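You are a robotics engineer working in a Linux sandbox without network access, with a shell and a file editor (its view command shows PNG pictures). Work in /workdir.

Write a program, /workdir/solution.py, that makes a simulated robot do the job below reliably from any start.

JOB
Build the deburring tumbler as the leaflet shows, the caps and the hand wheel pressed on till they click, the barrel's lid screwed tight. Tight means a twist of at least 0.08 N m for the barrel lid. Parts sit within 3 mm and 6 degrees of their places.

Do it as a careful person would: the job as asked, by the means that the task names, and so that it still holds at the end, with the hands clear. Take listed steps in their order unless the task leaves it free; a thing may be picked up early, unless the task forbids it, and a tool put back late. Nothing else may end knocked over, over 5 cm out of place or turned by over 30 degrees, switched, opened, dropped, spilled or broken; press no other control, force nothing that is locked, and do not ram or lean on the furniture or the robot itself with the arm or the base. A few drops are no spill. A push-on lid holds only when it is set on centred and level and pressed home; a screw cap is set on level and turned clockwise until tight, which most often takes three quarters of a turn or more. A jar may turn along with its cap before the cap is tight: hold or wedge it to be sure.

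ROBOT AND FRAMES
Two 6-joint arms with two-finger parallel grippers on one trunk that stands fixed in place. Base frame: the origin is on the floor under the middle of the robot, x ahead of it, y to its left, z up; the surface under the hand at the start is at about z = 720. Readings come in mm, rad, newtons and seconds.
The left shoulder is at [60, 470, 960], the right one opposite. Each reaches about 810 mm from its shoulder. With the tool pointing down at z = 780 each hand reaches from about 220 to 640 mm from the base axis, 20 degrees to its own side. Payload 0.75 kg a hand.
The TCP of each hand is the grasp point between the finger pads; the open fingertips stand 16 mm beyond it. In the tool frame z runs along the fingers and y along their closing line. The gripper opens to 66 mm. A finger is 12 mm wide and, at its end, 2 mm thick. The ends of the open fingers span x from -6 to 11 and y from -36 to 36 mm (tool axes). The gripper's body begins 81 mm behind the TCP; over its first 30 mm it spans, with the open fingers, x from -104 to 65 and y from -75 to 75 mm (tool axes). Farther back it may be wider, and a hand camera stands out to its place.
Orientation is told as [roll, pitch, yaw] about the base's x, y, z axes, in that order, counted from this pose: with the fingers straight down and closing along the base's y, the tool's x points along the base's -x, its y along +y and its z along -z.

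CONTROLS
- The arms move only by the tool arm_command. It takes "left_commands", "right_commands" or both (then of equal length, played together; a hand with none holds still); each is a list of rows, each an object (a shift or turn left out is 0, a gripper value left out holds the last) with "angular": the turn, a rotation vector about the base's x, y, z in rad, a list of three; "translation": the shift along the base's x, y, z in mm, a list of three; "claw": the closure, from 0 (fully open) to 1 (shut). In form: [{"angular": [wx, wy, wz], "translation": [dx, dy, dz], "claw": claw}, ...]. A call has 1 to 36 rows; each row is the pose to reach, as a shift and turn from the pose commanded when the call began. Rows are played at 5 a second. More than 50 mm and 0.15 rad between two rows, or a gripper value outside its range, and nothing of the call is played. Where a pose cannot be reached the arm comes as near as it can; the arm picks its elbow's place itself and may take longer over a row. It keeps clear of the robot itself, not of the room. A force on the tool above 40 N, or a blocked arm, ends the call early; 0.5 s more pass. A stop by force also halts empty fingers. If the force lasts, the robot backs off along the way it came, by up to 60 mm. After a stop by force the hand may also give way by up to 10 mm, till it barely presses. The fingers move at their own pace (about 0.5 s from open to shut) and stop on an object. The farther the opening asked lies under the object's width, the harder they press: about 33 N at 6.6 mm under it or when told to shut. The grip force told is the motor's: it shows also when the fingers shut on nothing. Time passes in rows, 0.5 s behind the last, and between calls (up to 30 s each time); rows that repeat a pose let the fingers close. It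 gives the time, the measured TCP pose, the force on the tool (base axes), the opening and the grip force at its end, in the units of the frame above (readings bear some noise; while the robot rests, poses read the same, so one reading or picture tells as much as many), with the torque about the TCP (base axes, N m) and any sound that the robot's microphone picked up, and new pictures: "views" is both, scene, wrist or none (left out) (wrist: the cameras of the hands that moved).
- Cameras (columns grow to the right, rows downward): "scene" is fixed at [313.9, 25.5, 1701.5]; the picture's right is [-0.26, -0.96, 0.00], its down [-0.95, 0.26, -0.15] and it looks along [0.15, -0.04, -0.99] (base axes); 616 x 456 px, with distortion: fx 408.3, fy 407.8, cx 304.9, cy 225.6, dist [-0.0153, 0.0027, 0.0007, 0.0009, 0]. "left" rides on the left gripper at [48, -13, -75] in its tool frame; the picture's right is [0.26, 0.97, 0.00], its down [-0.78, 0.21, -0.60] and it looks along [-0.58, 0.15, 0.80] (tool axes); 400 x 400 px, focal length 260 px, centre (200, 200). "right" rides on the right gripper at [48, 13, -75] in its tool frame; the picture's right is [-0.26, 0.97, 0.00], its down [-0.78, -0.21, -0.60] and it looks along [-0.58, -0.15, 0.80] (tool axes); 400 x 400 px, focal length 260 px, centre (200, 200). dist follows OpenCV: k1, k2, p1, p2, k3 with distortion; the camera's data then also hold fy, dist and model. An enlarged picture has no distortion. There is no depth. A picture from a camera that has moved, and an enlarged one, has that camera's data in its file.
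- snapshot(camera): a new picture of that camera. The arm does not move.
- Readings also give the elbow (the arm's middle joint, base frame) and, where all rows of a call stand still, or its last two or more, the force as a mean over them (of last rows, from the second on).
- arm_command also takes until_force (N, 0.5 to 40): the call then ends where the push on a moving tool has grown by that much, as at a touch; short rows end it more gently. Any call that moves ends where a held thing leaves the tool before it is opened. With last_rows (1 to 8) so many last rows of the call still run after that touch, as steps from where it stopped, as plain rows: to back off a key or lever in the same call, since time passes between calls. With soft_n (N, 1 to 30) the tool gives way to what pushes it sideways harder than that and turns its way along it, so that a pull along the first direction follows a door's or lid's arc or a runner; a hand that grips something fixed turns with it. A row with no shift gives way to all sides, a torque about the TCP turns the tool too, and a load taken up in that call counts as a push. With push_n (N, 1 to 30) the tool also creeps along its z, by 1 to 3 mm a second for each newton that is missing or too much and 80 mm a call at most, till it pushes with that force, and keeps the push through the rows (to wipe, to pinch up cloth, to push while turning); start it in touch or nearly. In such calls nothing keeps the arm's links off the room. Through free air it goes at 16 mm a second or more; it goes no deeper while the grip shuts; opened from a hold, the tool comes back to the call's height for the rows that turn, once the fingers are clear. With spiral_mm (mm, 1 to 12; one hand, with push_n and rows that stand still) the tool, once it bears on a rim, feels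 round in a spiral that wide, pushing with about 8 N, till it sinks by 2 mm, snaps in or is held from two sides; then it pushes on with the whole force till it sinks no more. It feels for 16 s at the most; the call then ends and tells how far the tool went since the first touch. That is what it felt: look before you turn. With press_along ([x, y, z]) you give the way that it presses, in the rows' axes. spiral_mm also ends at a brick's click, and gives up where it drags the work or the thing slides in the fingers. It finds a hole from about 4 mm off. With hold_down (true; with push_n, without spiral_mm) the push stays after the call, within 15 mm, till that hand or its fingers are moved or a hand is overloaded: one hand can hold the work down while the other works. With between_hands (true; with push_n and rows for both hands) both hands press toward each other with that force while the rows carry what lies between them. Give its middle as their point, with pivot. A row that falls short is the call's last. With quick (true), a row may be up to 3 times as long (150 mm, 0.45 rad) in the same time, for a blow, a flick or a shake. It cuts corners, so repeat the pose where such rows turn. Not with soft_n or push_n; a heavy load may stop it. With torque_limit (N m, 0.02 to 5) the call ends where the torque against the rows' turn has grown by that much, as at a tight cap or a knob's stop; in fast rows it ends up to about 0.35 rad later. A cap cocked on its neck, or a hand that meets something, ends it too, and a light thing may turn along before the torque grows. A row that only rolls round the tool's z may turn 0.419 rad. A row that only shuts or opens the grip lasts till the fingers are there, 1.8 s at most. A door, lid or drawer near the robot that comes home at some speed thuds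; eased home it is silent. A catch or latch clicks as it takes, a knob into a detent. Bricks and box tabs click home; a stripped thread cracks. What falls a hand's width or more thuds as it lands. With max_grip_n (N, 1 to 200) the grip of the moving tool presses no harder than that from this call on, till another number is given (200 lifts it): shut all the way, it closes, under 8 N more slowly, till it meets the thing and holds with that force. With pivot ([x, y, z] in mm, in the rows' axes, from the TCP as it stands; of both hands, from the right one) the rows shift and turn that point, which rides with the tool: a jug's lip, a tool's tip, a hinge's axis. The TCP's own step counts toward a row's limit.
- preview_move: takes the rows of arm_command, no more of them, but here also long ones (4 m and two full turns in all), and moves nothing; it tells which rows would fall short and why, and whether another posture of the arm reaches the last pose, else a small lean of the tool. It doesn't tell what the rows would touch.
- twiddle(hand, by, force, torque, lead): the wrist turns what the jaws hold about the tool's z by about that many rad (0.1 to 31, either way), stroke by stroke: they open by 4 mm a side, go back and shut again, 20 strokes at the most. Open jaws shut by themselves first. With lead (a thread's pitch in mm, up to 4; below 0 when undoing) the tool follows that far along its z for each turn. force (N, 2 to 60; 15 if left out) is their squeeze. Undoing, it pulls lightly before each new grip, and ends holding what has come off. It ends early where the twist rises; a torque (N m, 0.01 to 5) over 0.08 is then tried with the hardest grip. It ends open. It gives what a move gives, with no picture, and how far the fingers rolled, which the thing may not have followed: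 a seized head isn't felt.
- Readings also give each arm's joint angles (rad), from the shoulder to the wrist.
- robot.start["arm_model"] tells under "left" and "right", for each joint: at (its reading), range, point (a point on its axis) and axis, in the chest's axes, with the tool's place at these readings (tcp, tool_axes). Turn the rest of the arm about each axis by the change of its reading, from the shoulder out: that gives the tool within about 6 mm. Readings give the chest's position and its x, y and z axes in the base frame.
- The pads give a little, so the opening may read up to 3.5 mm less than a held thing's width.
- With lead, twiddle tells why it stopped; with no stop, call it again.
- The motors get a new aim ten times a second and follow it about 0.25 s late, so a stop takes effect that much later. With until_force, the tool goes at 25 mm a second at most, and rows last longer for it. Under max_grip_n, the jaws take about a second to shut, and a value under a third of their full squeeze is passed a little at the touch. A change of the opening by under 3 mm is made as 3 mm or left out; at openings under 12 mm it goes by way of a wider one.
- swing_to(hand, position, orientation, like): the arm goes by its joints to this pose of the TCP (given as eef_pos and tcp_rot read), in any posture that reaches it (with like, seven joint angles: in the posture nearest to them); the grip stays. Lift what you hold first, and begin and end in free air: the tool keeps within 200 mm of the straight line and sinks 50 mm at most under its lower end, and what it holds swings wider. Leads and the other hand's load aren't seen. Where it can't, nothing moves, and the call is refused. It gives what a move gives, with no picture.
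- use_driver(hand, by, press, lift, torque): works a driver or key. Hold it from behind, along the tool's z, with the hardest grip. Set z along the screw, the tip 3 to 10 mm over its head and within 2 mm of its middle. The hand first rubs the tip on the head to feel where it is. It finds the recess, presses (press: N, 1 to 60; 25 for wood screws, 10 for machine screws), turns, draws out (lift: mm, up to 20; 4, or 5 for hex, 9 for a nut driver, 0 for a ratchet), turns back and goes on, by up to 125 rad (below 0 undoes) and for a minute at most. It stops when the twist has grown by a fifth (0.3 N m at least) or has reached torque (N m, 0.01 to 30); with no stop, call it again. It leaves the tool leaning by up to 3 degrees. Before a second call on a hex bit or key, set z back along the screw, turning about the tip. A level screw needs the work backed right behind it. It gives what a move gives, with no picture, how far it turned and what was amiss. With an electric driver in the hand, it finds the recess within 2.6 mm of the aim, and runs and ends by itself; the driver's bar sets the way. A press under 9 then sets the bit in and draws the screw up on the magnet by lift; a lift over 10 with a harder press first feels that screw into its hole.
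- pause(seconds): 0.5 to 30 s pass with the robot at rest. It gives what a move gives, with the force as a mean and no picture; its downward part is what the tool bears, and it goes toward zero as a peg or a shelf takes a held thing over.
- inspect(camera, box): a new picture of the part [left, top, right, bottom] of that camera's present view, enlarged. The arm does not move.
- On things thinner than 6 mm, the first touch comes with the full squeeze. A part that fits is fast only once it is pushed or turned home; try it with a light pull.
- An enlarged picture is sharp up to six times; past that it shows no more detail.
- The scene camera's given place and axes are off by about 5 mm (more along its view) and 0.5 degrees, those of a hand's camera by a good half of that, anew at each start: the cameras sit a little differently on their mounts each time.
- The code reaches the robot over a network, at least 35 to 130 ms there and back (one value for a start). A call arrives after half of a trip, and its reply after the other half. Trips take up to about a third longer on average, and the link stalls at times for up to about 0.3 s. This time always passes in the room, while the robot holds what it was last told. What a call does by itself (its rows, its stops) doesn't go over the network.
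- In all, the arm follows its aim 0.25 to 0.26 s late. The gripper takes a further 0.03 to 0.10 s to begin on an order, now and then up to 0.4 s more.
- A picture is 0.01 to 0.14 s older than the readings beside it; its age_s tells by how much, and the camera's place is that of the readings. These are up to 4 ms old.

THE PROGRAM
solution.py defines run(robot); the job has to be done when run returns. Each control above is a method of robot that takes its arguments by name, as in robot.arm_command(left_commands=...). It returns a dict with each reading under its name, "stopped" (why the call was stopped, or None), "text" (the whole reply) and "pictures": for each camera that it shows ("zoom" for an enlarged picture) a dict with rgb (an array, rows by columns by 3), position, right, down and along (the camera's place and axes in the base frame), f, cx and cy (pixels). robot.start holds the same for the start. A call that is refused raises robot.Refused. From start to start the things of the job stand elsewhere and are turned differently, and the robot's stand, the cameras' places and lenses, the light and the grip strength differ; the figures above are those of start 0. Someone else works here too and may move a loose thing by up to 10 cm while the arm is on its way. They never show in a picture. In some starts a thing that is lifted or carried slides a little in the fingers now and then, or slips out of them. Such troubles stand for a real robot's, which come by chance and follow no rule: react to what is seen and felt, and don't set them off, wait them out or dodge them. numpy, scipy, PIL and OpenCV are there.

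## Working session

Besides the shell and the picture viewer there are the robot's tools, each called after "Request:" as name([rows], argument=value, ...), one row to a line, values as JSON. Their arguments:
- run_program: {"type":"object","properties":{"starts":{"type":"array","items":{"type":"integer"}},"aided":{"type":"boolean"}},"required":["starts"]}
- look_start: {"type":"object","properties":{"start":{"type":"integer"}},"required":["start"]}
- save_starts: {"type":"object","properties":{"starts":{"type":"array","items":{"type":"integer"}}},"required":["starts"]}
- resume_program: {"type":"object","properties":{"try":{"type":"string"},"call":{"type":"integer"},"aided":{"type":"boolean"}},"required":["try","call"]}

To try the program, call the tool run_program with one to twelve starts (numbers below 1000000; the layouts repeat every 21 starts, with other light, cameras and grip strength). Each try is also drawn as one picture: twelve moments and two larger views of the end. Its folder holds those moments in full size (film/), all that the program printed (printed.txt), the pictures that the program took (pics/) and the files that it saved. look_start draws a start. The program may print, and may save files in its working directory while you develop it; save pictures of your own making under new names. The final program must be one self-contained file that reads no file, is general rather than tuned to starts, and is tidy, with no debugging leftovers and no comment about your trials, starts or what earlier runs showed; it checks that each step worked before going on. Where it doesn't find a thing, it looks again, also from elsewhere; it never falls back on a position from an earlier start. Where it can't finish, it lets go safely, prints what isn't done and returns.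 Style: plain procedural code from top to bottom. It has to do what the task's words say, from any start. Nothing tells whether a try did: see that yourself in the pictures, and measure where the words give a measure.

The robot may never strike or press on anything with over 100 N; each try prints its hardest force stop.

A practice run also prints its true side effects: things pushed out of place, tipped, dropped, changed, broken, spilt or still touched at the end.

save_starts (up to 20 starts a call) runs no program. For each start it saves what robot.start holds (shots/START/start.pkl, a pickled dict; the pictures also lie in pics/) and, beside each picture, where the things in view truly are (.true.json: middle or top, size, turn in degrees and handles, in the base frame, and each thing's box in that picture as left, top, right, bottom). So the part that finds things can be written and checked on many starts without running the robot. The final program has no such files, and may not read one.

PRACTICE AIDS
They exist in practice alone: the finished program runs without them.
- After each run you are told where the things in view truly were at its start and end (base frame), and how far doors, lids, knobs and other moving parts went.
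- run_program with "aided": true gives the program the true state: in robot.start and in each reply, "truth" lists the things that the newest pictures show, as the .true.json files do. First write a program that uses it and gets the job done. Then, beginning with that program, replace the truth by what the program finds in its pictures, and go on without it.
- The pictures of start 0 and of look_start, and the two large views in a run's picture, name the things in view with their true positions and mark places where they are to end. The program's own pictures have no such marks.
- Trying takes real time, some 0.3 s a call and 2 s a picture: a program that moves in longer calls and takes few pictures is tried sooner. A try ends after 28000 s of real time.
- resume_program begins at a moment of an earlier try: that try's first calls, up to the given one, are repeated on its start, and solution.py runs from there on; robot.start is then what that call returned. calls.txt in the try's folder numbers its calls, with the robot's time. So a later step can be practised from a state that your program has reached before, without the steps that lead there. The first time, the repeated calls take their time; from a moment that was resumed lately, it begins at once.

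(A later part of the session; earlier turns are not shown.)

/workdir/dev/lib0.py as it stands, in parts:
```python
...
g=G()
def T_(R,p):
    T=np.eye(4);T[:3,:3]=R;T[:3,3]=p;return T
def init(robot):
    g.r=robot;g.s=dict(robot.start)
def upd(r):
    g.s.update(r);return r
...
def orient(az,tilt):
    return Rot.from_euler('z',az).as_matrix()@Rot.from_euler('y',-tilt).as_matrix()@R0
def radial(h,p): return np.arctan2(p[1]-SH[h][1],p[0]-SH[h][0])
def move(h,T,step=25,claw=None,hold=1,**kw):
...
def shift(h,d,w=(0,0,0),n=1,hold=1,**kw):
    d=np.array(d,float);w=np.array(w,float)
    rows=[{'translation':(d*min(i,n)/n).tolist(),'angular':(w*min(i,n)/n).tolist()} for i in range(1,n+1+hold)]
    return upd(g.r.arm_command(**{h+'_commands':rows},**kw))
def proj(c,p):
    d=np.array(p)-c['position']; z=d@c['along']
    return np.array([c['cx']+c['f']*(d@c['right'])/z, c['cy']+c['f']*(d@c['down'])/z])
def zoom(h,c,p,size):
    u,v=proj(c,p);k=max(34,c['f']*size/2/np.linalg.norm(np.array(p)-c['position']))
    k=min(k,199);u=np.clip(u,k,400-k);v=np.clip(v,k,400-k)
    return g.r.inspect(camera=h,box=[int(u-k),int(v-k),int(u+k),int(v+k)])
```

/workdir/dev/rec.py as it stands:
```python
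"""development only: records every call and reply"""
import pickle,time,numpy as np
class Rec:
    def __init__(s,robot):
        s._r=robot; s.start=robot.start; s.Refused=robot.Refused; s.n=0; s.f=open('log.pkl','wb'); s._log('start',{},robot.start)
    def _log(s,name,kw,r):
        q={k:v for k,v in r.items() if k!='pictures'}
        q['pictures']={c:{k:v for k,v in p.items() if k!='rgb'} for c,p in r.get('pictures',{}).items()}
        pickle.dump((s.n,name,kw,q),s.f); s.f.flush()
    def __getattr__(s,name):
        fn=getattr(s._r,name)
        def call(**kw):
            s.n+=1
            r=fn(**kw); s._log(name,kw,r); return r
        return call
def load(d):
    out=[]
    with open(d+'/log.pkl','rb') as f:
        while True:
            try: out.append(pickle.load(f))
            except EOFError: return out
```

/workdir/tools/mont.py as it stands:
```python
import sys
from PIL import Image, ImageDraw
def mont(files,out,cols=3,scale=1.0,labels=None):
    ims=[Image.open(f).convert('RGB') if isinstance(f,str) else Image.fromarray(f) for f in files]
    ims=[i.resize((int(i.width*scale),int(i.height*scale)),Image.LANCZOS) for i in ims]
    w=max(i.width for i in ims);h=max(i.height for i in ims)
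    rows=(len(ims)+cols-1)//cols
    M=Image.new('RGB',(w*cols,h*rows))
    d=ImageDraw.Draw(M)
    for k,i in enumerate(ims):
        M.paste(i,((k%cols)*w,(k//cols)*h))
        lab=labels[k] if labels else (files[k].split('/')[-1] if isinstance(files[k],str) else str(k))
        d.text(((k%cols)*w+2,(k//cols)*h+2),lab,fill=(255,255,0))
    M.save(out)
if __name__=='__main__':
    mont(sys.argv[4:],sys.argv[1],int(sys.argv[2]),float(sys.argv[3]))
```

```bash
cd /workdir; cat > dev/pics.py <<'E'
import json,numpy as np
from PIL import Image
def loadpic(path):
    p=json.load(open(path+'.json'))
    for k in('position','right','down','along'):p[k]=np.array(p[k],float)
    p['rgb']=np.array(Image.open(path+'.png').convert('RGB'))
    return p
E
cat > tools/rect.py <<'E'
import sys;sys.path.insert(0,'dev')
from pics import *;import cv2
p=loadpic('runs/004_start1/pics/016_zoom');Image.fromarray(p['rgb']).save('v/a.png')
import glob
for d in('runs/004_start19',):
    print(sorted(glob.glob(d+'/pics/*zoom.png'))[-1])
E
python3 tools/rect.py
cat > solution.py <<'E'
import sys; sys.path.insert(0,'/workdir/dev')
from lib0 import *
from rec import Rec
def run(robot):
    robot=Rec(robot);init(robot)
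    rng=np.random.default_rng(int(abs(robot.start['left_eef_pos'][0])*10))
    B=np.array([491,-110,740.])
    move('left',T_(orient(-.4,0),[400,330,960]))
    def look(h,p,tilt,back,daz=0,dz=0):
        az=radial(h,p)+daz
        R=orient(az,np.radians(tilt))
        along=R@np.array([-.58,.15 if h=='left' else -.15,.8])
        tcp=p-along*back-R@np.array([48,-13 if h=='left' else 13,-75])
        tcp[2]=max(tcp[2],830)
        return move(h,T_(R,tcp),views='wrist')
    move('right',T_(orient(.6,0),[330,-290,900]))
    r=robot.snapshot(camera='scene');u,v=proj(r['pictures']['scene'],B);k=r['pictures']['scene']['f']/np.linalg.norm(r['pictures']['scene']['position']-B)*115
    robot.inspect(camera='scene',box=[int(u-k),int(v-k),int(u+k),int(v+k)])
    for cl in (0,.3,.6,1,0):
        shift('right',[0,0,0],n=1,hold=4,views='wrist') if cl==0 and g.s['right_grip_width']>60 else upd(robot.arm_command(right_commands=[{'claw':cl}]*5,views='wrist'))
        print(cl,g.s['right_grip_width'])
    for i in range(10):
        look('right',B,rng.uniform(-10,25),rng.uniform(200,300),rng.uniform(-.6,.6))
    look('right',B,5,220)
    for d in ([-.7,.7,0],[0,0,1],[.7,.7,0]):
        for s in (1,-1):
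            for i in range(4):
                shift('right',np.array(d)*s*(5 if d[2] else 3),views='wrist')
    move('right',T_(orient(.3,0),[330,-400,900]))
    for cl in (.3,.6,1,0):
        upd(robot.arm_command(left_commands=[{'claw':cl}]*5,views='wrist'))
    for i in range(7):
        look('left',B,rng.uniform(10,30),rng.uniform(270,340),rng.uniform(-.3,.3))
E
```

```text
runs/004_start19/pics/017_zoom.png
```

Request:
run_program(starts=[0,4,10], aided=true)

```text
start 0: the program ran to its end; ended at 79 s after 56 calls; force stops 0; side effects: none; picture: runs/006_start0/film.png
truly, at the start (base frame, mm): chip pan middle [379.0, -64.0, 730.0], turned -126.0 degrees; bearing block middle [683.0, 98.0, 743.0], turned -109.0 degrees; bearing block middle [523.0, 125.0, 743.0], turned -179.0 degrees; bearing block middle [619.0, 89.0, 743.0], turned -125.0 degrees; bearing block middle [457.0, 10.0, 743.0], turned -121.0 degrees; drive roller middle [603.0, -161.0, 740.0], turned 140.0 degrees; idle roller middle [648.0, -185.0, 740.0], turned 140.0 degrees; tumbler barrel middle [656.0, -2.0, 769.0], turned 37.0 degrees; bearing cap middle [267.0, -239.0, 726.0], turned -147.0 degrees; bearing cap middle [300.0, -119.0, 726.0], turned -108.0 degrees; bearing cap middle [317.0, -218.0, 726.0], turned -96.0 degrees; bearing cap middle [376.0, -181.0, 726.0], turned -143.0 degrees; hand wheel middle [364.0, -267.0, 729.0], turned 16.0 degrees; barrel lid middle [534.0, -291.0, 727.0], turned 32.0 degrees; tumbler base middle [491.0, -110.0, 730.0], turned -135.0 degrees; leaflet middle [710.0, -328.0, 853.0], turned -135.0 degrees
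truly, at the end (base frame, mm): chip pan middle [379.0, -64.0, 730.0], turned -126.0 degrees; bearing block middle [683.0, 98.0, 743.0], turned -109.0 degrees; bearing block middle [523.0, 125.0, 743.0], turned -179.0 degrees; bearing block middle [619.0, 89.0, 743.0], turned -125.0 degrees; bearing block middle [457.0, 10.0, 743.0], turned -121.0 degrees; drive roller middle [603.0, -161.0, 740.0], turned 140.0 degrees; idle roller middle [648.0, -185.0, 740.0], turned 140.0 degrees; tumbler barrel middle [656.0, -2.0, 769.0], turned 37.0 degrees; bearing cap middle [267.0, -239.0, 726.0], turned -147.0 degrees; bearing cap middle [300.0, -119.0, 726.0], turned -108.0 degrees; bearing cap middle [317.0, -218.0, 726.0], turned -96.0 degrees; bearing cap middle [376.0, -181.0, 726.0], turned -143.0 degrees; hand wheel middle [364.0, -267.0, 729.0], turned 16.0 degrees; barrel lid middle [534.0, -291.0, 727.0], turned 32.0 degrees; tumbler base middle [491.0, -110.0, 730.0], turned -135.0 degrees; roller rest middle [629.0, -169.0, 731.0], turned -130.0 degrees
left move err [0.2 0.1 0.8] [-0.4  1.5  0.1] F [9.3, -4.0, 0.8] None
right move err [-0.9 -2.7  1.8] [ 0.1  0.8 -0.5] F [7.4, 4.9, -0.3] None
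0 66.0
0.3 45.9
0.6 26.0
1 0.0
0 66.0
right move err [ 0.6 -1.  -0.4] [ 0.3 -0.2  0.1] F [-7.2, -5.2, -0.5] None
right move err [ 0.1  0.4 -1.1] [-0.4 -0.1  0.2] F [-6.7, -6.3, -0.2] None
right move err [-1.7  2.7 -0.7] [ 0.5  0.7 -0.3] F [-8.6, -6.0, -1.2] None
right move err [ 2.5 -1.   3.5] [-0.4 -0.7  0.4] F [-1.2, -1.0, 1.8] None
right move err [-3.2 -0.1 -3.3] [-0.2  0.7 -0.2] F [-10.4, -8.9, 0.0] None
right move err [ 0.8 -0.9 -5.4] [-1.   0.3 -0. ] F [7.2, 5.9, -3.3] None
right move err [-1.9  0.4  6.7] [ 1.5  0.3 -0.2] F [-7.3, -5.5, 0.3] None
right move err [ 2.4 -1.7 -1.1] [-1.3  0.1  0.3] F [-7.5, -9.0, -0.7] None
right move err [2.9 2.  3.5] [ 0.4 -0.2 -0.2] F [0.3, 0.4, 4.0] None
right move err [-3.1  0.3 -8.7] [-0.7  1.4  0. ] F [7.9, 5.5, -2.6] None
right move err [ 0.2 -1.5  5.4] [ 0.3 -1.3  0.2] F [-7.4, -6.6, -0.3] None
right move err [ 2.6  2.2 11.5] [ 0.3 -1.5 -0.3] F [7.6, 2.8, -1.5] None
left move err [-2.6  3.  -0.6] [0.4 0.4 0.2] F [-5.3, 8.4, 1.1] None
left move err [ 1.1 -0.7 -0.5] [-0.1 -0.9 -0.1] F [-6.5, 11.1, -0.6] None
left move err [ -1.1   0.1 -10.1] [ 0.8  0.8 -0.2] F [6.6, -10.1, -4.8] None
left move err [ 1.  -0.6  8.9] [-0.7 -0.5  0.1] F [-7.2, 10.2, -1.7] None
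left move err [ 0.7 -0.2 -7.7] [0.7 0.7 0.3] F [6.2, -8.7, -3.2] None
left move err [-0.4  0.1  9.4] [-1.3 -0.3 -0.2] F [-6.8, 7.7, -0.3] None
left move err [ 0.8 -1.8  6.2] [-0.3 -0.5 -0.2] F [1.3, -1.8, 3.4] None

start 4: the program ran to its end; ended at 80 s after 56 calls; force stops 0; side effects: none; picture: runs/006_start4/film.png
truly, at the start (base frame, mm): chip pan middle [360.0, -35.0, 730.0], turned -137.0 degrees; bearing block middle [620.0, 134.0, 743.0], turned -154.0 degrees; bearing block middle [493.0, 90.0, 743.0], turned -117.0 degrees; bearing block middle [579.0, 100.0, 743.0], turned -120.0 degrees; bearing block middle [550.0, 56.0, 743.0], turned -107.0 degrees; drive roller middle [629.0, -131.0, 740.0], turned 139.0 degrees; idle roller middle [674.0, -155.0, 740.0], turned 139.0 degrees; tumbler barrel middle [634.0, 6.0, 769.0], turned 60.0 degrees; bearing cap middle [288.0, -260.0, 726.0], turned -151.0 degrees; bearing cap middle [291.0, -114.0, 726.0], turned -119.0 degrees; bearing cap middle [298.0, -197.0, 726.0], turned -99.0 degrees; bearing cap middle [385.0, -202.0, 726.0], turned -131.0 degrees; hand wheel middle [543.0, -256.0, 729.0], turned 56.0 degrees; barrel lid middle [419.0, -288.0, 727.0], turned 34.0 degrees; tumbler base middle [491.0, -110.0, 730.0], turned -135.0 degrees; leaflet middle [703.0, -325.0, 853.0], turned -136.0 degrees
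truly, at the end (base frame, mm): chip pan middle [360.0, -35.0, 730.0], turned -137.0 degrees; bearing block middle [620.0, 134.0, 743.0], turned -154.0 degrees; bearing block middle [493.0, 90.0, 743.0], turned -117.0 degrees; bearing block middle [579.0, 100.0, 743.0], turned -120.0 degrees; bearing block middle [550.0, 56.0, 743.0], turned -107.0 degrees; drive roller middle [629.0, -131.0, 740.0], turned 139.0 degrees; idle roller middle [674.0, -155.0, 740.0], turned 139.0 degrees; tumbler barrel middle [634.0, 6.0, 769.0], turned 60.0 degrees; bearing cap middle [288.0, -260.0, 726.0], turned -151.0 degrees; bearing cap middle [291.0, -114.0, 726.0], turned -119.0 degrees; bearing cap middle [298.0, -197.0, 726.0], turned -99.0 degrees; bearing cap middle [385.0, -202.0, 726.0], turned -131.0 degrees; hand wheel middle [543.0, -256.0, 729.0], turned 56.0 degrees; barrel lid middle [419.0, -288.0, 727.0], turned 34.0 degrees; tumbler base middle [491.0, -110.0, 730.0], turned -135.0 degrees; leaflet middle [703.0, -325.0, 853.0], turned -136.0 degrees
left move err [-0.6 -1.3  5. ] [-0.8  0.5  0.3] F [2.7, -0.8, 3.0] None
right move err [-0.4 -1.8  0.7] [ 0.1  0.7 -0.3] F [6.6, 4.1, -0.7] None
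0 66.0
0.3 46.0
0.6 26.0
1 0.0
0 66.0
right move err [-2.9 -4.9  0.5] [0.3 0.2 0. ] F [-5.5, -4.7, 2.0] None
right move err [2.7 3.3 1. ] [-1.1 -0.6 -0. ] F [-4.1, -6.9, 0.6] None
right move err [ -4.2   0.4 -11. ] [-0.4  2.1 -0.2] F [0.4, 1.0, -6.2] None
right move err [ 2.6 -0.1  9.9] [-0.3 -1.2  0.2] F [-4.5, -5.4, 1.4] None
right move err [ 0.3 -0.9 -9.4] [-1.2  0.2 -0.1] F [0.1, -0.3, -5.3] None
right move err [-1.3  0.9  9.6] [ 1.7  1.1 -0.1] F [-7.4, -4.8, 1.0] None
right move err [ 2.2  1.3 -1. ] [-0.9 -0.2  0.4] F [-4.7, -6.0, 0.3] None
right move err [-0.2 -1.9 -6.7] [-0.8  0.8 -0.3] F [5.0, 6.4, -3.9] None
right move err [0.2 1.5 1.9] [ 0.2 -0.8  0.2] F [5.5, 6.4, -3.3] None
right move err [-2.3 -1.4  5.4] [ 0.1 -0.8 -0.5] F [-6.6, -6.8, 0.5] None
right move err [ 0.6  0.5 -9. ] [-0.5  1.5  0. ] F [7.8, 7.7, -3.2] None
right move err [ 3.4  5.  11.7] [ 0.6 -1.2  0.2] F [6.6, 2.1, -2.8] None
left move err [-4.4  5.1 -2.1] [ 0.5 -0.2  0.1] F [-5.6, 9.8, -1.2] None
left move err [ 5.6 -1.5  5.7] [-0.6 -0.5 -0. ] F [0.7, -2.0, 3.5] None
left move err [ -3.9   2.6 -18.9] [1.8 1.5 0.2] F [-0.1, 0.0, -5.7] None
left move err [ 1.8  0.3 13.7] [-1.2 -0.7 -0.1] F [-7.9, 9.8, 0.2] None
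left move err [  1.3  -1.8 -13.9] [ 1.4 -0.3 -0.1] F [6.6, -12.2, -1.9] None
left move err [2.4 2.7 3.7] [-0.2 -0.4  0.1] F [4.2, -7.9, -1.8] None
left move err [ 0.4 -1.4 -0.1] [-0.1 -0.1  0.1] F [5.3, -9.4, -4.4] None

start 10: the program ran to its end; ended at 78 s after 56 calls; force stops 0; side effects: none; picture: runs/006_start10/film.png
truly, at the start (base frame, mm): chip pan middle [379.0, -39.0, 730.0], turned -122.0 degrees; bearing block middle [468.0, 96.0, 743.0], turned -137.0 degrees; bearing block middle [593.0, 14.0, 743.0], turned -158.0 degrees; bearing block middle [551.0, 114.0, 743.0], turned -90.0 degrees; bearing block middle [507.0, 73.0, 743.0], turned -108.0 degrees; drive roller middle [617.0, -143.0, 740.0], turned 126.0 degrees; idle roller middle [656.0, -177.0, 740.0], turned 126.0 degrees; tumbler barrel middle [666.0, 59.0, 769.0], turned 63.0 degrees; bearing cap middle [232.0, -142.0, 726.0], turned -141.0 degrees; bearing cap middle [276.0, -111.0, 726.0], turned -127.0 degrees; bearing cap middle [366.0, -222.0, 726.0], turned -155.0 degrees; bearing cap middle [343.0, -149.0, 726.0], turned -128.0 degrees; hand wheel middle [485.0, -251.0, 729.0], turned 44.0 degrees; barrel lid middle [381.0, -330.0, 727.0], turned 28.0 degrees; tumbler base middle [491.0, -110.0, 730.0], turned -135.0 degrees; leaflet middle [710.0, -328.0, 853.0], turned -135.0 degrees
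truly, at the end (base frame, mm): chip pan middle [379.0, -39.0, 730.0], turned -122.0 degrees; bearing block middle [468.0, 96.0, 743.0], turned -137.0 degrees; bearing block middle [593.0, 14.0, 743.0], turned -158.0 degrees; bearing block middle [551.0, 114.0, 743.0], turned -90.0 degrees; bearing block middle [507.0, 73.0, 743.0], turned -108.0 degrees; drive roller middle [617.0, -143.0, 740.0], turned 126.0 degrees; idle roller middle [656.0, -177.0, 740.0], turned 126.0 degrees; tumbler barrel middle [666.0, 59.0, 769.0], turned 63.0 degrees; bearing cap middle [232.0, -142.0, 726.0], turned -141.0 degrees; bearing cap middle [276.0, -111.0, 726.0], turned -127.0 degrees; bearing cap middle [366.0, -222.0, 726.0], turned -155.0 degrees; bearing cap middle [343.0, -149.0, 726.0], turned -128.0 degrees; hand wheel middle [485.0, -251.0, 729.0], turned 44.0 degrees; barrel lid middle [381.0, -330.0, 727.0], turned 28.0 degrees; tumbler base middle [491.0, -110.0, 730.0], turned -135.0 degrees; roller rest middle [641.0, -156.0, 731.0], turned -144.0 degrees
left move err [ 2.1 -0.3  0.3] [-0.5  1.2  0.4] F [9.8, -3.5, 0.0] None
right move err [ 0.7  0.2 -0.7] [-0.   0.7 -0.1] F [5.9, 4.3, -1.5] None
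0 66.0
0.3 46.0
0.6 26.0
1 0.0
0 66.0
right move err [-0.9 -4.  -1.4] [-0.4 -0.4  0. ] F [-8.5, -7.9, 1.0] None
right move err [-0.5  2.  -1. ] [ 0.   0.2 -0. ] F [-8.6, -8.1, -2.0] None
right move err [ 2.5 -1.1 -1.7] [-0.6  0.4 -0.1] F [7.0, 7.0, -4.2] None
right move err [-3.1  0.7  4. ] [1.4 0.5 0.4] F [-7.7, -3.4, 0.5] None
right move err [-0.3 -0.5  0.6] [-0.8 -0.2 -0.3] F [-7.0, -8.3, 1.1] None
right move err [-0.4  1.1 -0.8] [ 0.3  0.5 -0.1] F [-8.4, -6.3, 1.2] None
right move err [ 4.8  1.4 -5.3] [-0.8  0.5  0.5] F [8.3, 7.9, -2.1] None
right move err [-3.1 -4.5  5.9] [-0.6 -1.4 -0.4] F [-3.2, -6.5, 2.1] None
right move err [-0.9  2.7 -2.1] [ 0.   0.2 -0. ] F [-5.3, -7.0, 1.9] None
right move err [ 0.5  1.6 -6.1] [-0.3  1.5  0.2] F [7.8, 6.6, -3.5] None
right move err [ 0.3 -2.5  6.8] [ 0.4 -1.1  0.1] F [-7.5, -7.6, 0.4] None
right move err [ 2.   4.9 10. ] [ 0.5 -1.1 -0.1] F [6.7, 3.4, -1.9] None
left move err [-1.8  5.  -1.2] [ 0.5 -0.3 -0. ] F [-3.4, 8.2, 2.7] None
left move err [-1.1 -0.8 -3.5] [-0.4  1.4  0.1] F [-5.9, 6.8, -1.1] None
left move err [-0.2 -3.2  2.4] [ 0.3 -0.8 -0.6] F [-6.8, 12.2, -1.1] None
left move err [ 2.5 -1.7  4.6] [-0.6 -0.4  0.1] F [1.4, -2.4, 2.8] None
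left move err [ -0.1   0.5 -15. ] [1.4 0.6 0.4] F [6.4, -10.5, -3.2] None
left move err [-2.7  4.3 -4.1] [ 0.6  0.3 -0.2] F [3.5, -5.8, -4.2] None
left move err [ 2.9 -4.9 19.4] [-2.  -0.6  0.4] F [2.0, -3.0, 3.9] None
```

```bash
cd /workdir; ls runs/006_start4/pics/*.png | xargs -n1 basename | head -14 | tr '\n' ' '; python3 - <<'E'
import sys; sys.path.insert(0,'tools')
from mont import mont
from PIL import Image
import numpy as np,glob
fs=sorted(glob.glob('runs/006_start4/pics/*_right.png'))[2:6]
A=[(255*(np.array(Image.open(f).convert('RGB'))/255)**.6).astype(np.uint8) for f in fs]
mont(A,'v/b.png',2,1.8)
E
```

```text
000_left.png 000_right.png 000_scene.png 004_scene.png 005_zoom.png 006_right.png 007_right.png 008_right.png 010_right.png 011_right.png 012_right.png 014_right.png 015_right.png 016_right.png xargs: basename: terminated by signal 13
```

View /workdir/v/b.png

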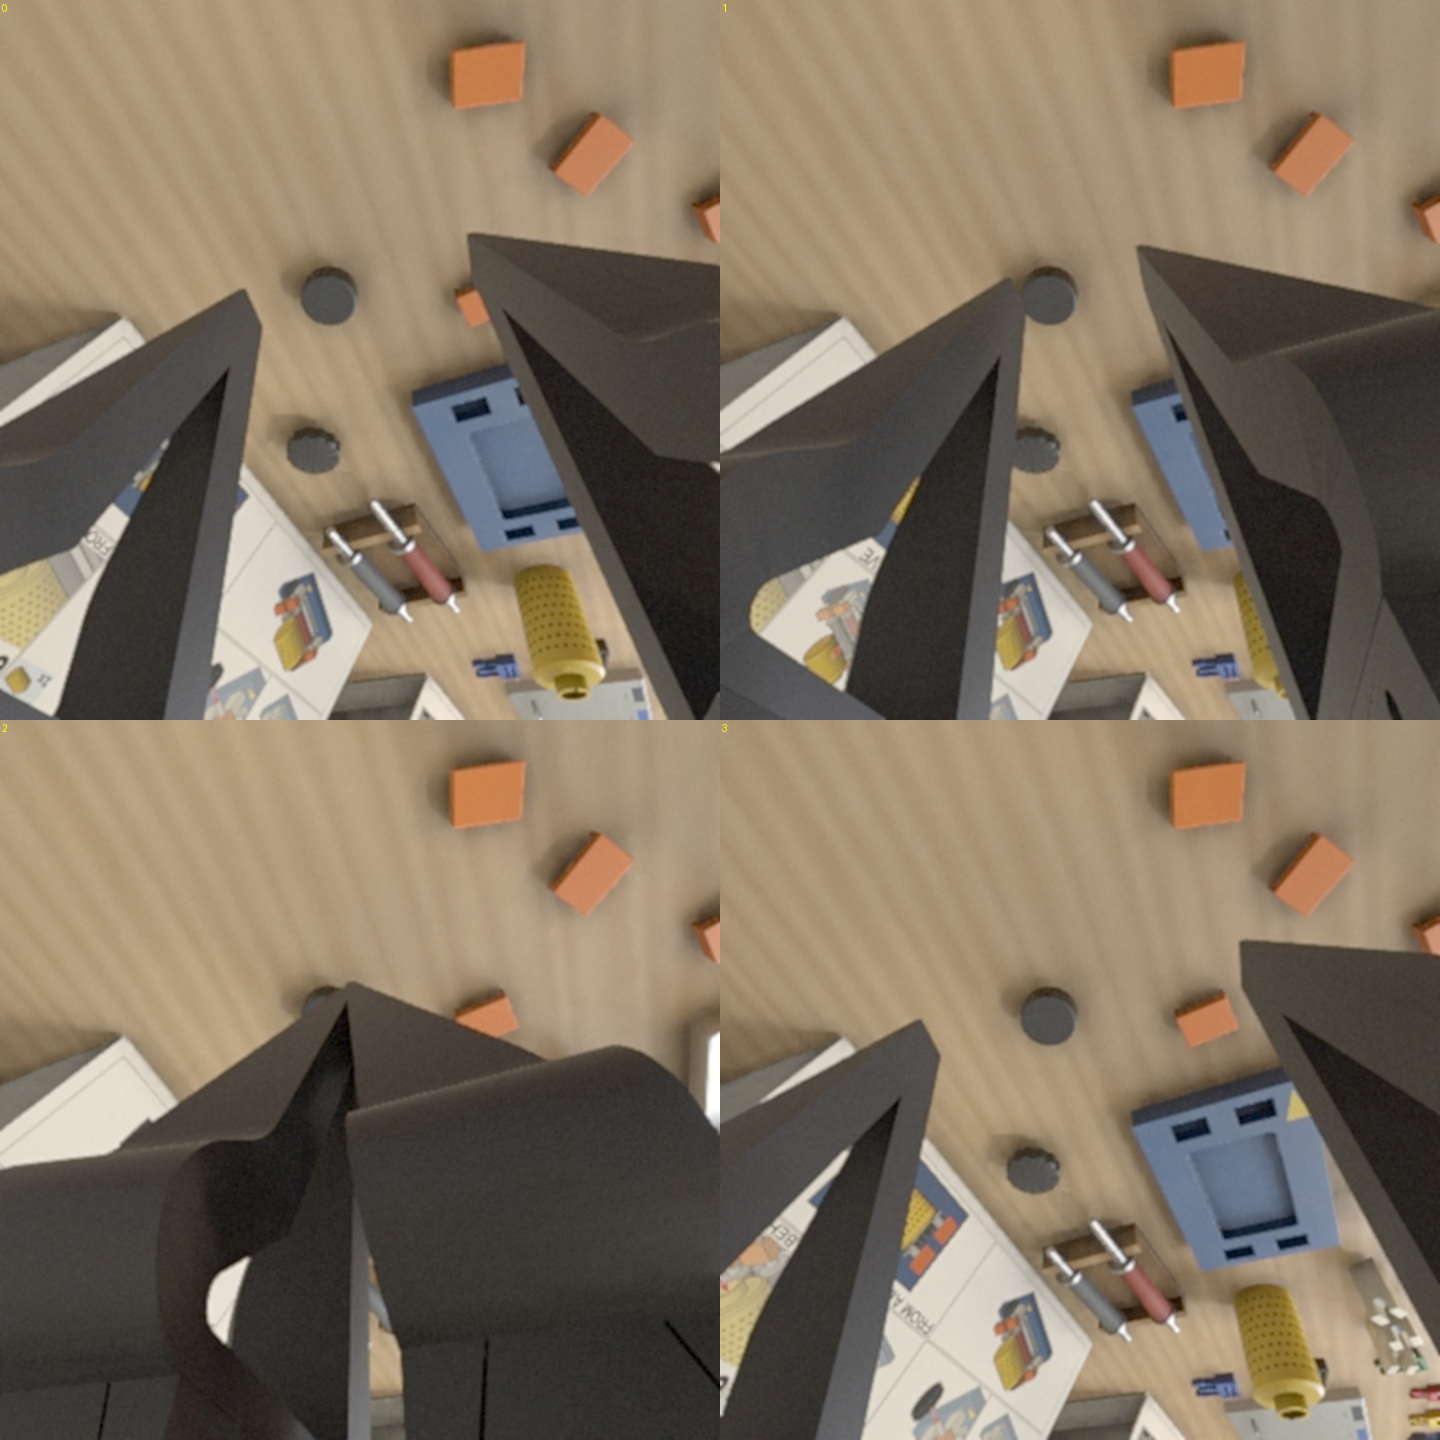

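```bash
cd /workdir; mkdir -p src; cat > src/a_math.py <<'E'
"""Builds the deburring tumbler in the order of its leaflet.

Lengths are in mm and angles in rad.  A pose is a 4 x 4 matrix in the robot's base frame.
"""
from types import SimpleNamespace

import cv2
import numpy as np
from scipy.optimize import least_squares
from scipy.spatial import ConvexHull
from scipy.spatial.transform import Rotation

S = SimpleNamespace()
HANDS = ("left", "right")
X, Y, Z = np.eye(3)
DEG = np.pi / 180


class Trouble(Exception):
    """A step did not work out."""


# ---------------------------------------------------------------- poses

def turn(vector):
    return cv2.Rodrigues(np.array(vector, float))[0]


def turn_vector(matrix):
    return Rotation.from_matrix(matrix).as_rotvec()


def pose(position=(0, 0, 0), rotation=np.eye(3)):
    result = np.eye(4)
    result[:3, :3] = rotation
    result[:3, 3] = position
    return result


def inverse(a):
    return pose(-a[:3, :3].T @ a[:3, 3], a[:3, :3].T)


def apply(a, points):
    return np.asarray(points, float) @ a[:3, :3].T + a[:3, 3]


def unit(vector):
    return vector / (np.linalg.norm(vector, axis=-1, keepdims=True) + 1e-12)


def norm(vector):
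    return float(np.linalg.norm(vector))


def wrap(angle, period=2 * np.pi):
    return (angle + period / 2) % period - period / 2


def angle_between(a, b):
    return float(np.arccos(np.clip(unit(a) @ unit(b), -1, 1)))


def turn_onto(a, b):
    """The smallest rotation that takes direction a to direction b."""
    return turn(unit(np.cross(a, b)) * angle_between(a, b))


def heading(vector):
    return float(np.arctan2(vector[1], vector[0]))


def nudged(a, step):
    """Pose a, shifted and turned about its own origin; the step is in base axes."""
    return pose(a[:3, 3] + step[:3], turn(step[3:]) @ a[:3, :3])


def difference(a, b):
    """The step that takes pose b to pose a."""
    return np.r_[a[:3, 3] - b[:3, 3], turn_vector(a[:3, :3] @ b[:3, :3].T)]


def shifted(a, shift):
    return pose(a[:3, 3] + shift, a[:3, :3])

E
cat > dev/vis0.py <<'E'
import sys
exec(open('/workdir/src/a_math.py').read())
def hull(points):
    eq=ConvexHull(points).equations
    eq=np.unique(np.round(eq,5),axis=0)
    return eq
def box_pts(lo,hi): return np.array([[x,y,z] for x in(lo[0],hi[0]) for y in(lo[1],hi[1]) for z in(lo[2],hi[2])],float)
def seg(a,b,n1,n2,step=2.,trim=1.):
    a,b=np.array(a,float),np.array(b,float);L=norm(b-a);d=(b-a)/L
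    k=max(2,int((L-2*trim)/step)+1);t=np.linspace(trim,L-trim,k)
    return np.c_[a+t[:,None]*d,np.tile(np.r_[d,n1,n2],(k,1))]
def rect(cx,cy,hx,hy,z,n1,sign=1,step=2.,trim=1.):
    c=[(-1,-1),(1,-1),(1,1),(-1,1)];n=[-Y,X,Y,-X]
    return np.vstack([seg([cx+c[i][0]*hx,cy+c[i][1]*hy,z],[cx+c[(i+1)%4][0]*hx,cy+c[(i+1)%4][1]*hy,z],n1,sign*n[i],step,trim) for i in range(4)])
def view_of(p):
    R=Rotation.from_matrix(np.c_[p['right'],p['down'],p['along']]).as_matrix()
    return dict(T=pose(p['position'],R),f=p['f'],c=np.array([p['cx'],p['cy']]),img=p['rgb'].astype(np.float32))
def project(v,P):
    q=apply(inverse(v['T']),P);return q[...,:2]/q[...,2:]*v['f']+v['c']
def sample(img,uv):
    s=uv.shape[:-1];m=uv.reshape(s[0],-1,2).astype(np.float32)
    return cv2.remap(img,m,None,cv2.INTER_LINEAR,borderMode=cv2.BORDER_REPLICATE).reshape(s+img.shape[2:])
def measure(v,P,D,R):
    uv=project(v,P);t=unit(project(v,P+D*.1)-uv);n=t[:,::-1]*[1,-1]
    s=np.arange(-R,R+.01,.25)
    img=cv2.GaussianBlur(v['img'],(0,0),.6)
    prof=sum(sample(img,uv[:,None]+n[:,None]*s[:,None]+t[:,None]*k) for k in(-1,0,1))/3
    g=np.linalg.norm(prof[:,4:]-prof[:,:-4],axis=2);s=s[2:-2]
    g=g*np.exp(-(s/R)**2)
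    k=g.argmax(1);w=np.maximum(g-.6*g.max(1,keepdims=True),0)*(abs(s-s[k][:,None])<1.5)
    off=(w*s).sum(1)/(w.sum(1)+1e-9)
    H,W=img.shape[:2]
    ok=(uv[:,0]>3)&(uv[:,0]<W-3)&(uv[:,1]>3)&(uv[:,1]<H-3)&(g.max(1)>3)
    return uv+n*off[:,None],n,ok
def draw(v,P,k=2,gam=.8,col=(255,0,255)):
    im=cv2.resize((255*(v['img']/255)**gam).astype(np.uint8),None,fx=k,fy=k,interpolation=cv2.INTER_CUBIC)
    for u in project(v,P):
        if abs(u).max()<5000: cv2.circle(im,tuple(np.round(((u+.5)*k-.5)*16).astype(int)),14,col,-1,cv2.LINE_AA,4)
    return im
E
cat > tools/basefit.py <<'E'
import sys;sys.path[:0]=['dev','tools']
from vis0 import *;from pics import *;from mont import mont
np.set_printoptions(linewidth=200,suppress=True,precision=2)
B=pose([491,-110,720],turn([0,0,-135*DEG]))
def model(p):
    sx,sy,hx,hy,rx,ry=p[:6]
    E=[rect(0,0,88,56,20,Z,1,2,3),rect(0,0,rx,ry,20,Z,-1,2,5)]
    for a in(-1,1):
        for b in(-1,1):E.append(rect(a*sx,b*sy,hx,hy,20,Z,-1,1e9,3));E.append(rect(a*sx,b*sy,hx,hy,20,Z,-1,1e9,6))
    return E
ims=[]
for f in['runs/004_start1/pics/016_zoom','runs/006_start0/pics/005_zoom','runs/006_start4/pics/005_zoom','runs/006_start10/pics/005_zoom']:
    v=view_of(loadpic(f));img=v['img']
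    m=(img[...,2]>1.35*img[...,0])&(img[...,2]>25)
    n,lab,st,ce=cv2.connectedComponentsWithStats(m.astype(np.uint8));k=1+st[1:,4].argmax()
    ys,xs=np.nonzero(lab==k);h=cv2.convexHull(np.c_[xs,ys].astype(np.float32));M=cv2.moments(h)
    hh=cv2.convexHull(project(v,apply(B,box_pts([-88,-56,0],[88,56,20]))).astype(np.float32));M2=cv2.moments(hh)
    v['c']=v['c']+[M['m10']/M['m00']-M2['m10']/M2['m00'],M['m01']/M['m00']-M2['m01']/M2['m00']]
    T=B.copy()
    for R in(8,5,3,3):
        E=rect(0,0,88,56,20,Z,1,2,3)
        uv,n,ok=measure(v,apply(T,E[:,:3]),E[:,3:6]@T[:3,:3].T,R)
        r=least_squares(lambda d:np.r_[(((project(v,apply(nudged(T,d),E[:,:3]))-uv)*n).sum(1))*ok,d[3:5]*100],np.zeros(6),loss='cauchy',f_scale=.5)
        T=nudged(T,r.x)
    k=6
    g=np.stack(np.meshgrid(np.arange(-95,95,1/k),np.arange(62,-62,-1/k)),-1);P=np.dstack([g,np.full(g.shape[:2],20.)])
    im=(255*(sample(img,project(v,apply(T,P)))/255)**.7).astype(np.uint8)
    for x in range(-90,91,10): cv2.line(im,((x+95)*k,0),((x+95)*k,12),(255,255,0));cv2.line(im,((x+95)*k,62*k-3),((x+95)*k,62*k+3),(255,255,0))
    ims.append(im)
    def edges(x0,x1,y0,y1,ax):
        sub=im[int((62-y1)*k):int((62-y0)*k),int((x0+95)*k):int((x1+95)*k)].astype(float)
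        pr=sub.mean(0 if ax==0 else 1);g=np.linalg.norm(np.gradient(pr,axis=0),axis=1)
        pk=[i for i in range(1,len(g)-1) if g[i]>g[i-1] and g[i]>=g[i+1] and g[i]>1.3]
        return [(round(x0+i/k,1) if ax==0 else round(y1-i/k,1),int(g[i])) for i in pk]
    print(f,difference(T,B));print(' x',edges(-92,92,14,22,0));print(' y',edges(66,74,-60,60,1));print(' y',edges(-10,10,-60,60,1))
Image.fromarray(ims[2]).save('v/a.png')
E
python3 tools/basefit.py
```

```text
runs/004_start1/pics/016_zoom [-3.57 -1.15  5.19 -0.    0.01  0.01]
 x [(-88.0, 17), (-80.8, 27), (-79.8, 2), (-78.8, 2), (-76.8, 5), (-76.2, 5), (-74.8, 1), (-71.7, 1), (-70.5, 2), (-69.8, 3), (-68.7, 1), (-64.3, 3), (-63.7, 29), (-63.0, 7), (-52.8, 27), (-51.0, 2), (-49.2, 4), (-48.5, 4), (-47.3, 1), (-46.0, 1), (-44.2, 1), (-42.0, 5), (-40.5, 1), (-39.3, 1), (52.0, 3), (52.7, 25), (53.2, 10), (53.8, 1), (62.7, 1), (63.5, 27), (65.2, 1), (66.2, 9), (66.7, 7), (70.7, 1), (73.3, 2), (80.0, 4), (80.5, 34), (81.2, 11), (81.7, 2), (87.3, 3), (88.0, 28)]
 y [(56.3, 12), (55.5, 8), (34.7, 1), (34.2, 11), (33.5, 29), (32.7, 5), (31.2, 3), (30.5, 4), (9.2, 5), (8.5, 38), (0.5, 2), (-0.5, 2), (-8.0, 10), (-8.7, 32), (-10.5, 4), (-11.2, 3), (-32.8, 5), (-33.5, 37), (-41.2, 10), (-42.0, 10), (-48.2, 10), (-49.2, 9), (-54.8, 2), (-55.3, 13), (-55.8, 12), (-57.8, 1), (-59.0, 6)]
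 y [(56.0, 23), (30.8, 1), (30.3, 10), (29.7, 21), (27.7, 2), (27.0, 12), (26.5, 13), (25.8, 2), (0.5, 2), (-0.5, 2), (-22.7, 1), (-24.8, 3), (-25.7, 3), (-29.0, 2), (-29.7, 24), (-54.8, 2), (-55.3, 14), (-56.0, 17), (-56.8, 5), (-57.3, 15), (-58.5, 19), (-59.0, 9)]
runs/006_start0/pics/005_zoom [ 1.34 -0.53 -8.32 -0.03 -0.03 -0.01]
 x [(-87.8, 8), (-80.7, 15), (-79.2, 13), (-78.3, 2), (-75.8, 1), (-75.0, 1), (-74.3, 1), (-73.2, 2), (-72.2, 1), (-63.7, 19), (-62.8, 2), (-52.7, 15), (-51.7, 10), (-50.8, 1), (-48.8, 1), (-48.3, 1), (-46.7, 1), (-46.0, 2), (-44.8, 2), (-43.5, 1), (49.3, 1), (49.7, 1), (52.0, 10), (53.2, 3), (63.5, 23), (69.8, 1), (70.7, 1), (80.2, 13), (81.2, 2), (88.0, 19), (90.8, 2)]
 y [(56.2, 9), (34.7, 3), (33.8, 18), (31.8, 1), (31.0, 5), (14.3, 1), (13.8, 1), (12.5, 1), (9.3, 23), (0.7, 2), (-0.5, 2), (-6.8, 3), (-7.7, 18), (-10.2, 5), (-28.2, 1), (-29.7, 1), (-32.3, 24), (-40.3, 8), (-47.3, 9), (-54.0, 3), (-54.8, 8), (-57.7, 5)]
 y [(56.0, 12), (30.8, 3), (30.0, 11), (27.8, 3), (27.0, 7), (0.5, 2), (-0.5, 2), (-22.8, 1), (-24.2, 2), (-25.2, 2), (-27.5, 1), (-28.5, 17), (-54.0, 3), (-54.8, 7), (-56.2, 10), (-57.2, 11)]
runs/006_start4/pics/005_zoom [-0.29  0.33 -1.6   0.02  0.03 -0.  ]
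 x [(-87.8, 11), (-81.7, 2), (-80.8, 20), (-79.8, 19), (-79.2, 7), (-76.2, 1), (-75.8, 1), (-73.2, 4), (-64.3, 5), (-63.7, 27), (-62.8, 7), (-62.3, 1), (-53.7, 2), (-52.5, 25), (-51.7, 5), (-50.0, 1), (-49.7, 1), (-48.8, 1), (-45.5, 4), (50.5, 2), (51.3, 11), (52.7, 6), (53.3, 6), (54.0, 1), (62.7, 2), (63.7, 32), (64.5, 7), (65.8, 1), (68.7, 2), (69.8, 2), (78.2, 1), (79.2, 7), (80.5, 15), (81.3, 4), (82.0, 1), (88.2, 22), (91.2, 1)]
 y [(56.2, 11), (34.8, 1), (34.2, 8), (33.5, 24), (32.7, 3), (31.7, 1), (30.7, 7), (29.8, 1), (12.8, 1), (11.3, 1), (10.7, 1), (9.0, 6), (8.3, 35), (7.3, 2), (0.5, 2), (-0.7, 2), (-8.2, 8), (-9.0, 29), (-9.7, 6), (-11.3, 8), (-12.2, 1), (-29.7, 1), (-31.0, 1), (-33.2, 6), (-34.0, 34), (-35.0, 3), (-40.2, 3), (-42.2, 11), (-48.5, 10), (-49.8, 9), (-55.2, 1), (-56.0, 5), (-56.7, 3), (-59.0, 6)]
 y [(56.0, 16), (30.8, 1), (30.2, 7), (29.5, 15), (28.7, 2), (28.0, 2), (27.3, 6), (26.5, 10), (25.8, 2), (0.5, 2), (-0.5, 2), (-25.7, 2), (-26.7, 2), (-27.0, 2), (-29.3, 5), (-30.2, 26), (-31.0, 2), (-55.3, 1), (-56.0, 7), (-57.0, 4), (-58.0, 21), (-58.8, 26), (-59.7, 4)]Traceback (most recent call last):
  File "/workdir/tools/basefit.py", line 13, in <module>
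    v=view_of(loadpic(f));img=v['img']
              ~~~~~~~^^^
  File "/workdir/dev/pics.py", line 4, in loadpic
    p=json.load(open(path+'.json'))
                ~~~~^^^^^^^^^^^^^^
FileNotFoundError: [Errno 2] No such file or directory: 'runs/006_start10/pics/005_zoom.json'
```

View /workdir/v/a.png

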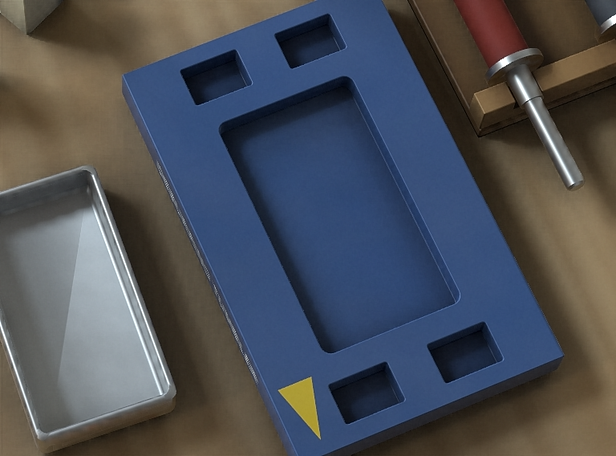

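```bash
cd /workdir; df -h /workdir | tail -1; cat > tools/colstat.py <<'E'
import sys;sys.path[:0]=['dev','tools']
from vis0 import *;from pics import *;from mont import mont
import pickle
np.set_printoptions(linewidth=200,suppress=True,precision=2)
A=pickle.load(open('truth0.pkl','rb'))
ims=[]
for s in range(20):
    st=pickle.load(open(f'shots/{s}/start.pkl','rb'));v=view_of(st['pictures']['scene'])
    g=np.stack(np.meshgrid(np.arange(-330,330,1.7),np.arange(230,-230,-1.7)),-1)
    B=pose([491,-110,720],turn([0,0,-135*DEG]))
    ims.append(sample(v['img'],project(v,apply(B,np.dstack([g,np.full(g.shape[:2],10.)])))).astype(np.uint8))
mont(ims,'v/a.png',4,1)
ims=[]
for s in range(20):
    st=pickle.load(open(f'shots/{s}/start.pkl','rb'))
    ims+= [st['pictures']['left']['rgb'],st['pictures']['right']['rgb']]
    print(s,st['pictures']['left']['f'],st['pictures']['right']['f'],st['pictures']['left'].get('dist'),st['pictures']['scene'].get('dist'))
mont(ims,'v/b.png',8,.5)
E
python3 tools/colstat.py
```

```text
/dev/vda        252G  1.5G   80G   2% /
0 259.6 259.6 None [-0.02  0.    0.    0.    0.  ]
1 259.6 259.6 None [-0.02  0.    0.    0.    0.  ]
2 259.6 259.6 None [-0.02  0.    0.    0.    0.  ]
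3 259.6 259.6 None [-0.02  0.    0.    0.    0.  ]
4 259.6 259.6 None [-0.02  0.    0.    0.    0.  ]
5 259.6 259.6 None [-0.02  0.    0.    0.    0.  ]
6 259.6 259.6 None [-0.02  0.    0.    0.    0.  ]
7 259.6 259.6 None [-0.02  0.    0.    0.    0.  ]
8 259.6 259.6 None [-0.02  0.    0.    0.    0.  ]
9 259.6 259.6 None [-0.02  0.    0.    0.    0.  ]
10 259.6 259.6 None [-0.02  0.    0.    0.    0.  ]
11 259.6 259.6 None [-0.02  0.    0.    0.    0.  ]
12 259.6 259.6 None [-0.02  0.    0.    0.    0.  ]
13 259.6 259.6 None [-0.02  0.    0.    0.    0.  ]
14 259.6 259.6 None [-0.02  0.    0.    0.    0.  ]
15 259.6 259.6 None [-0.02  0.    0.    0.    0.  ]
16 259.6 259.6 None [-0.02  0.    0.    0.    0.  ]
17 259.6 259.6 None [-0.02  0.    0.    0.    0.  ]
18 259.6 259.6 None [-0.02  0.    0.    0.    0.  ]
19 259.6 259.6 None [-0.02  0.    0.    0.    0.  ]
```

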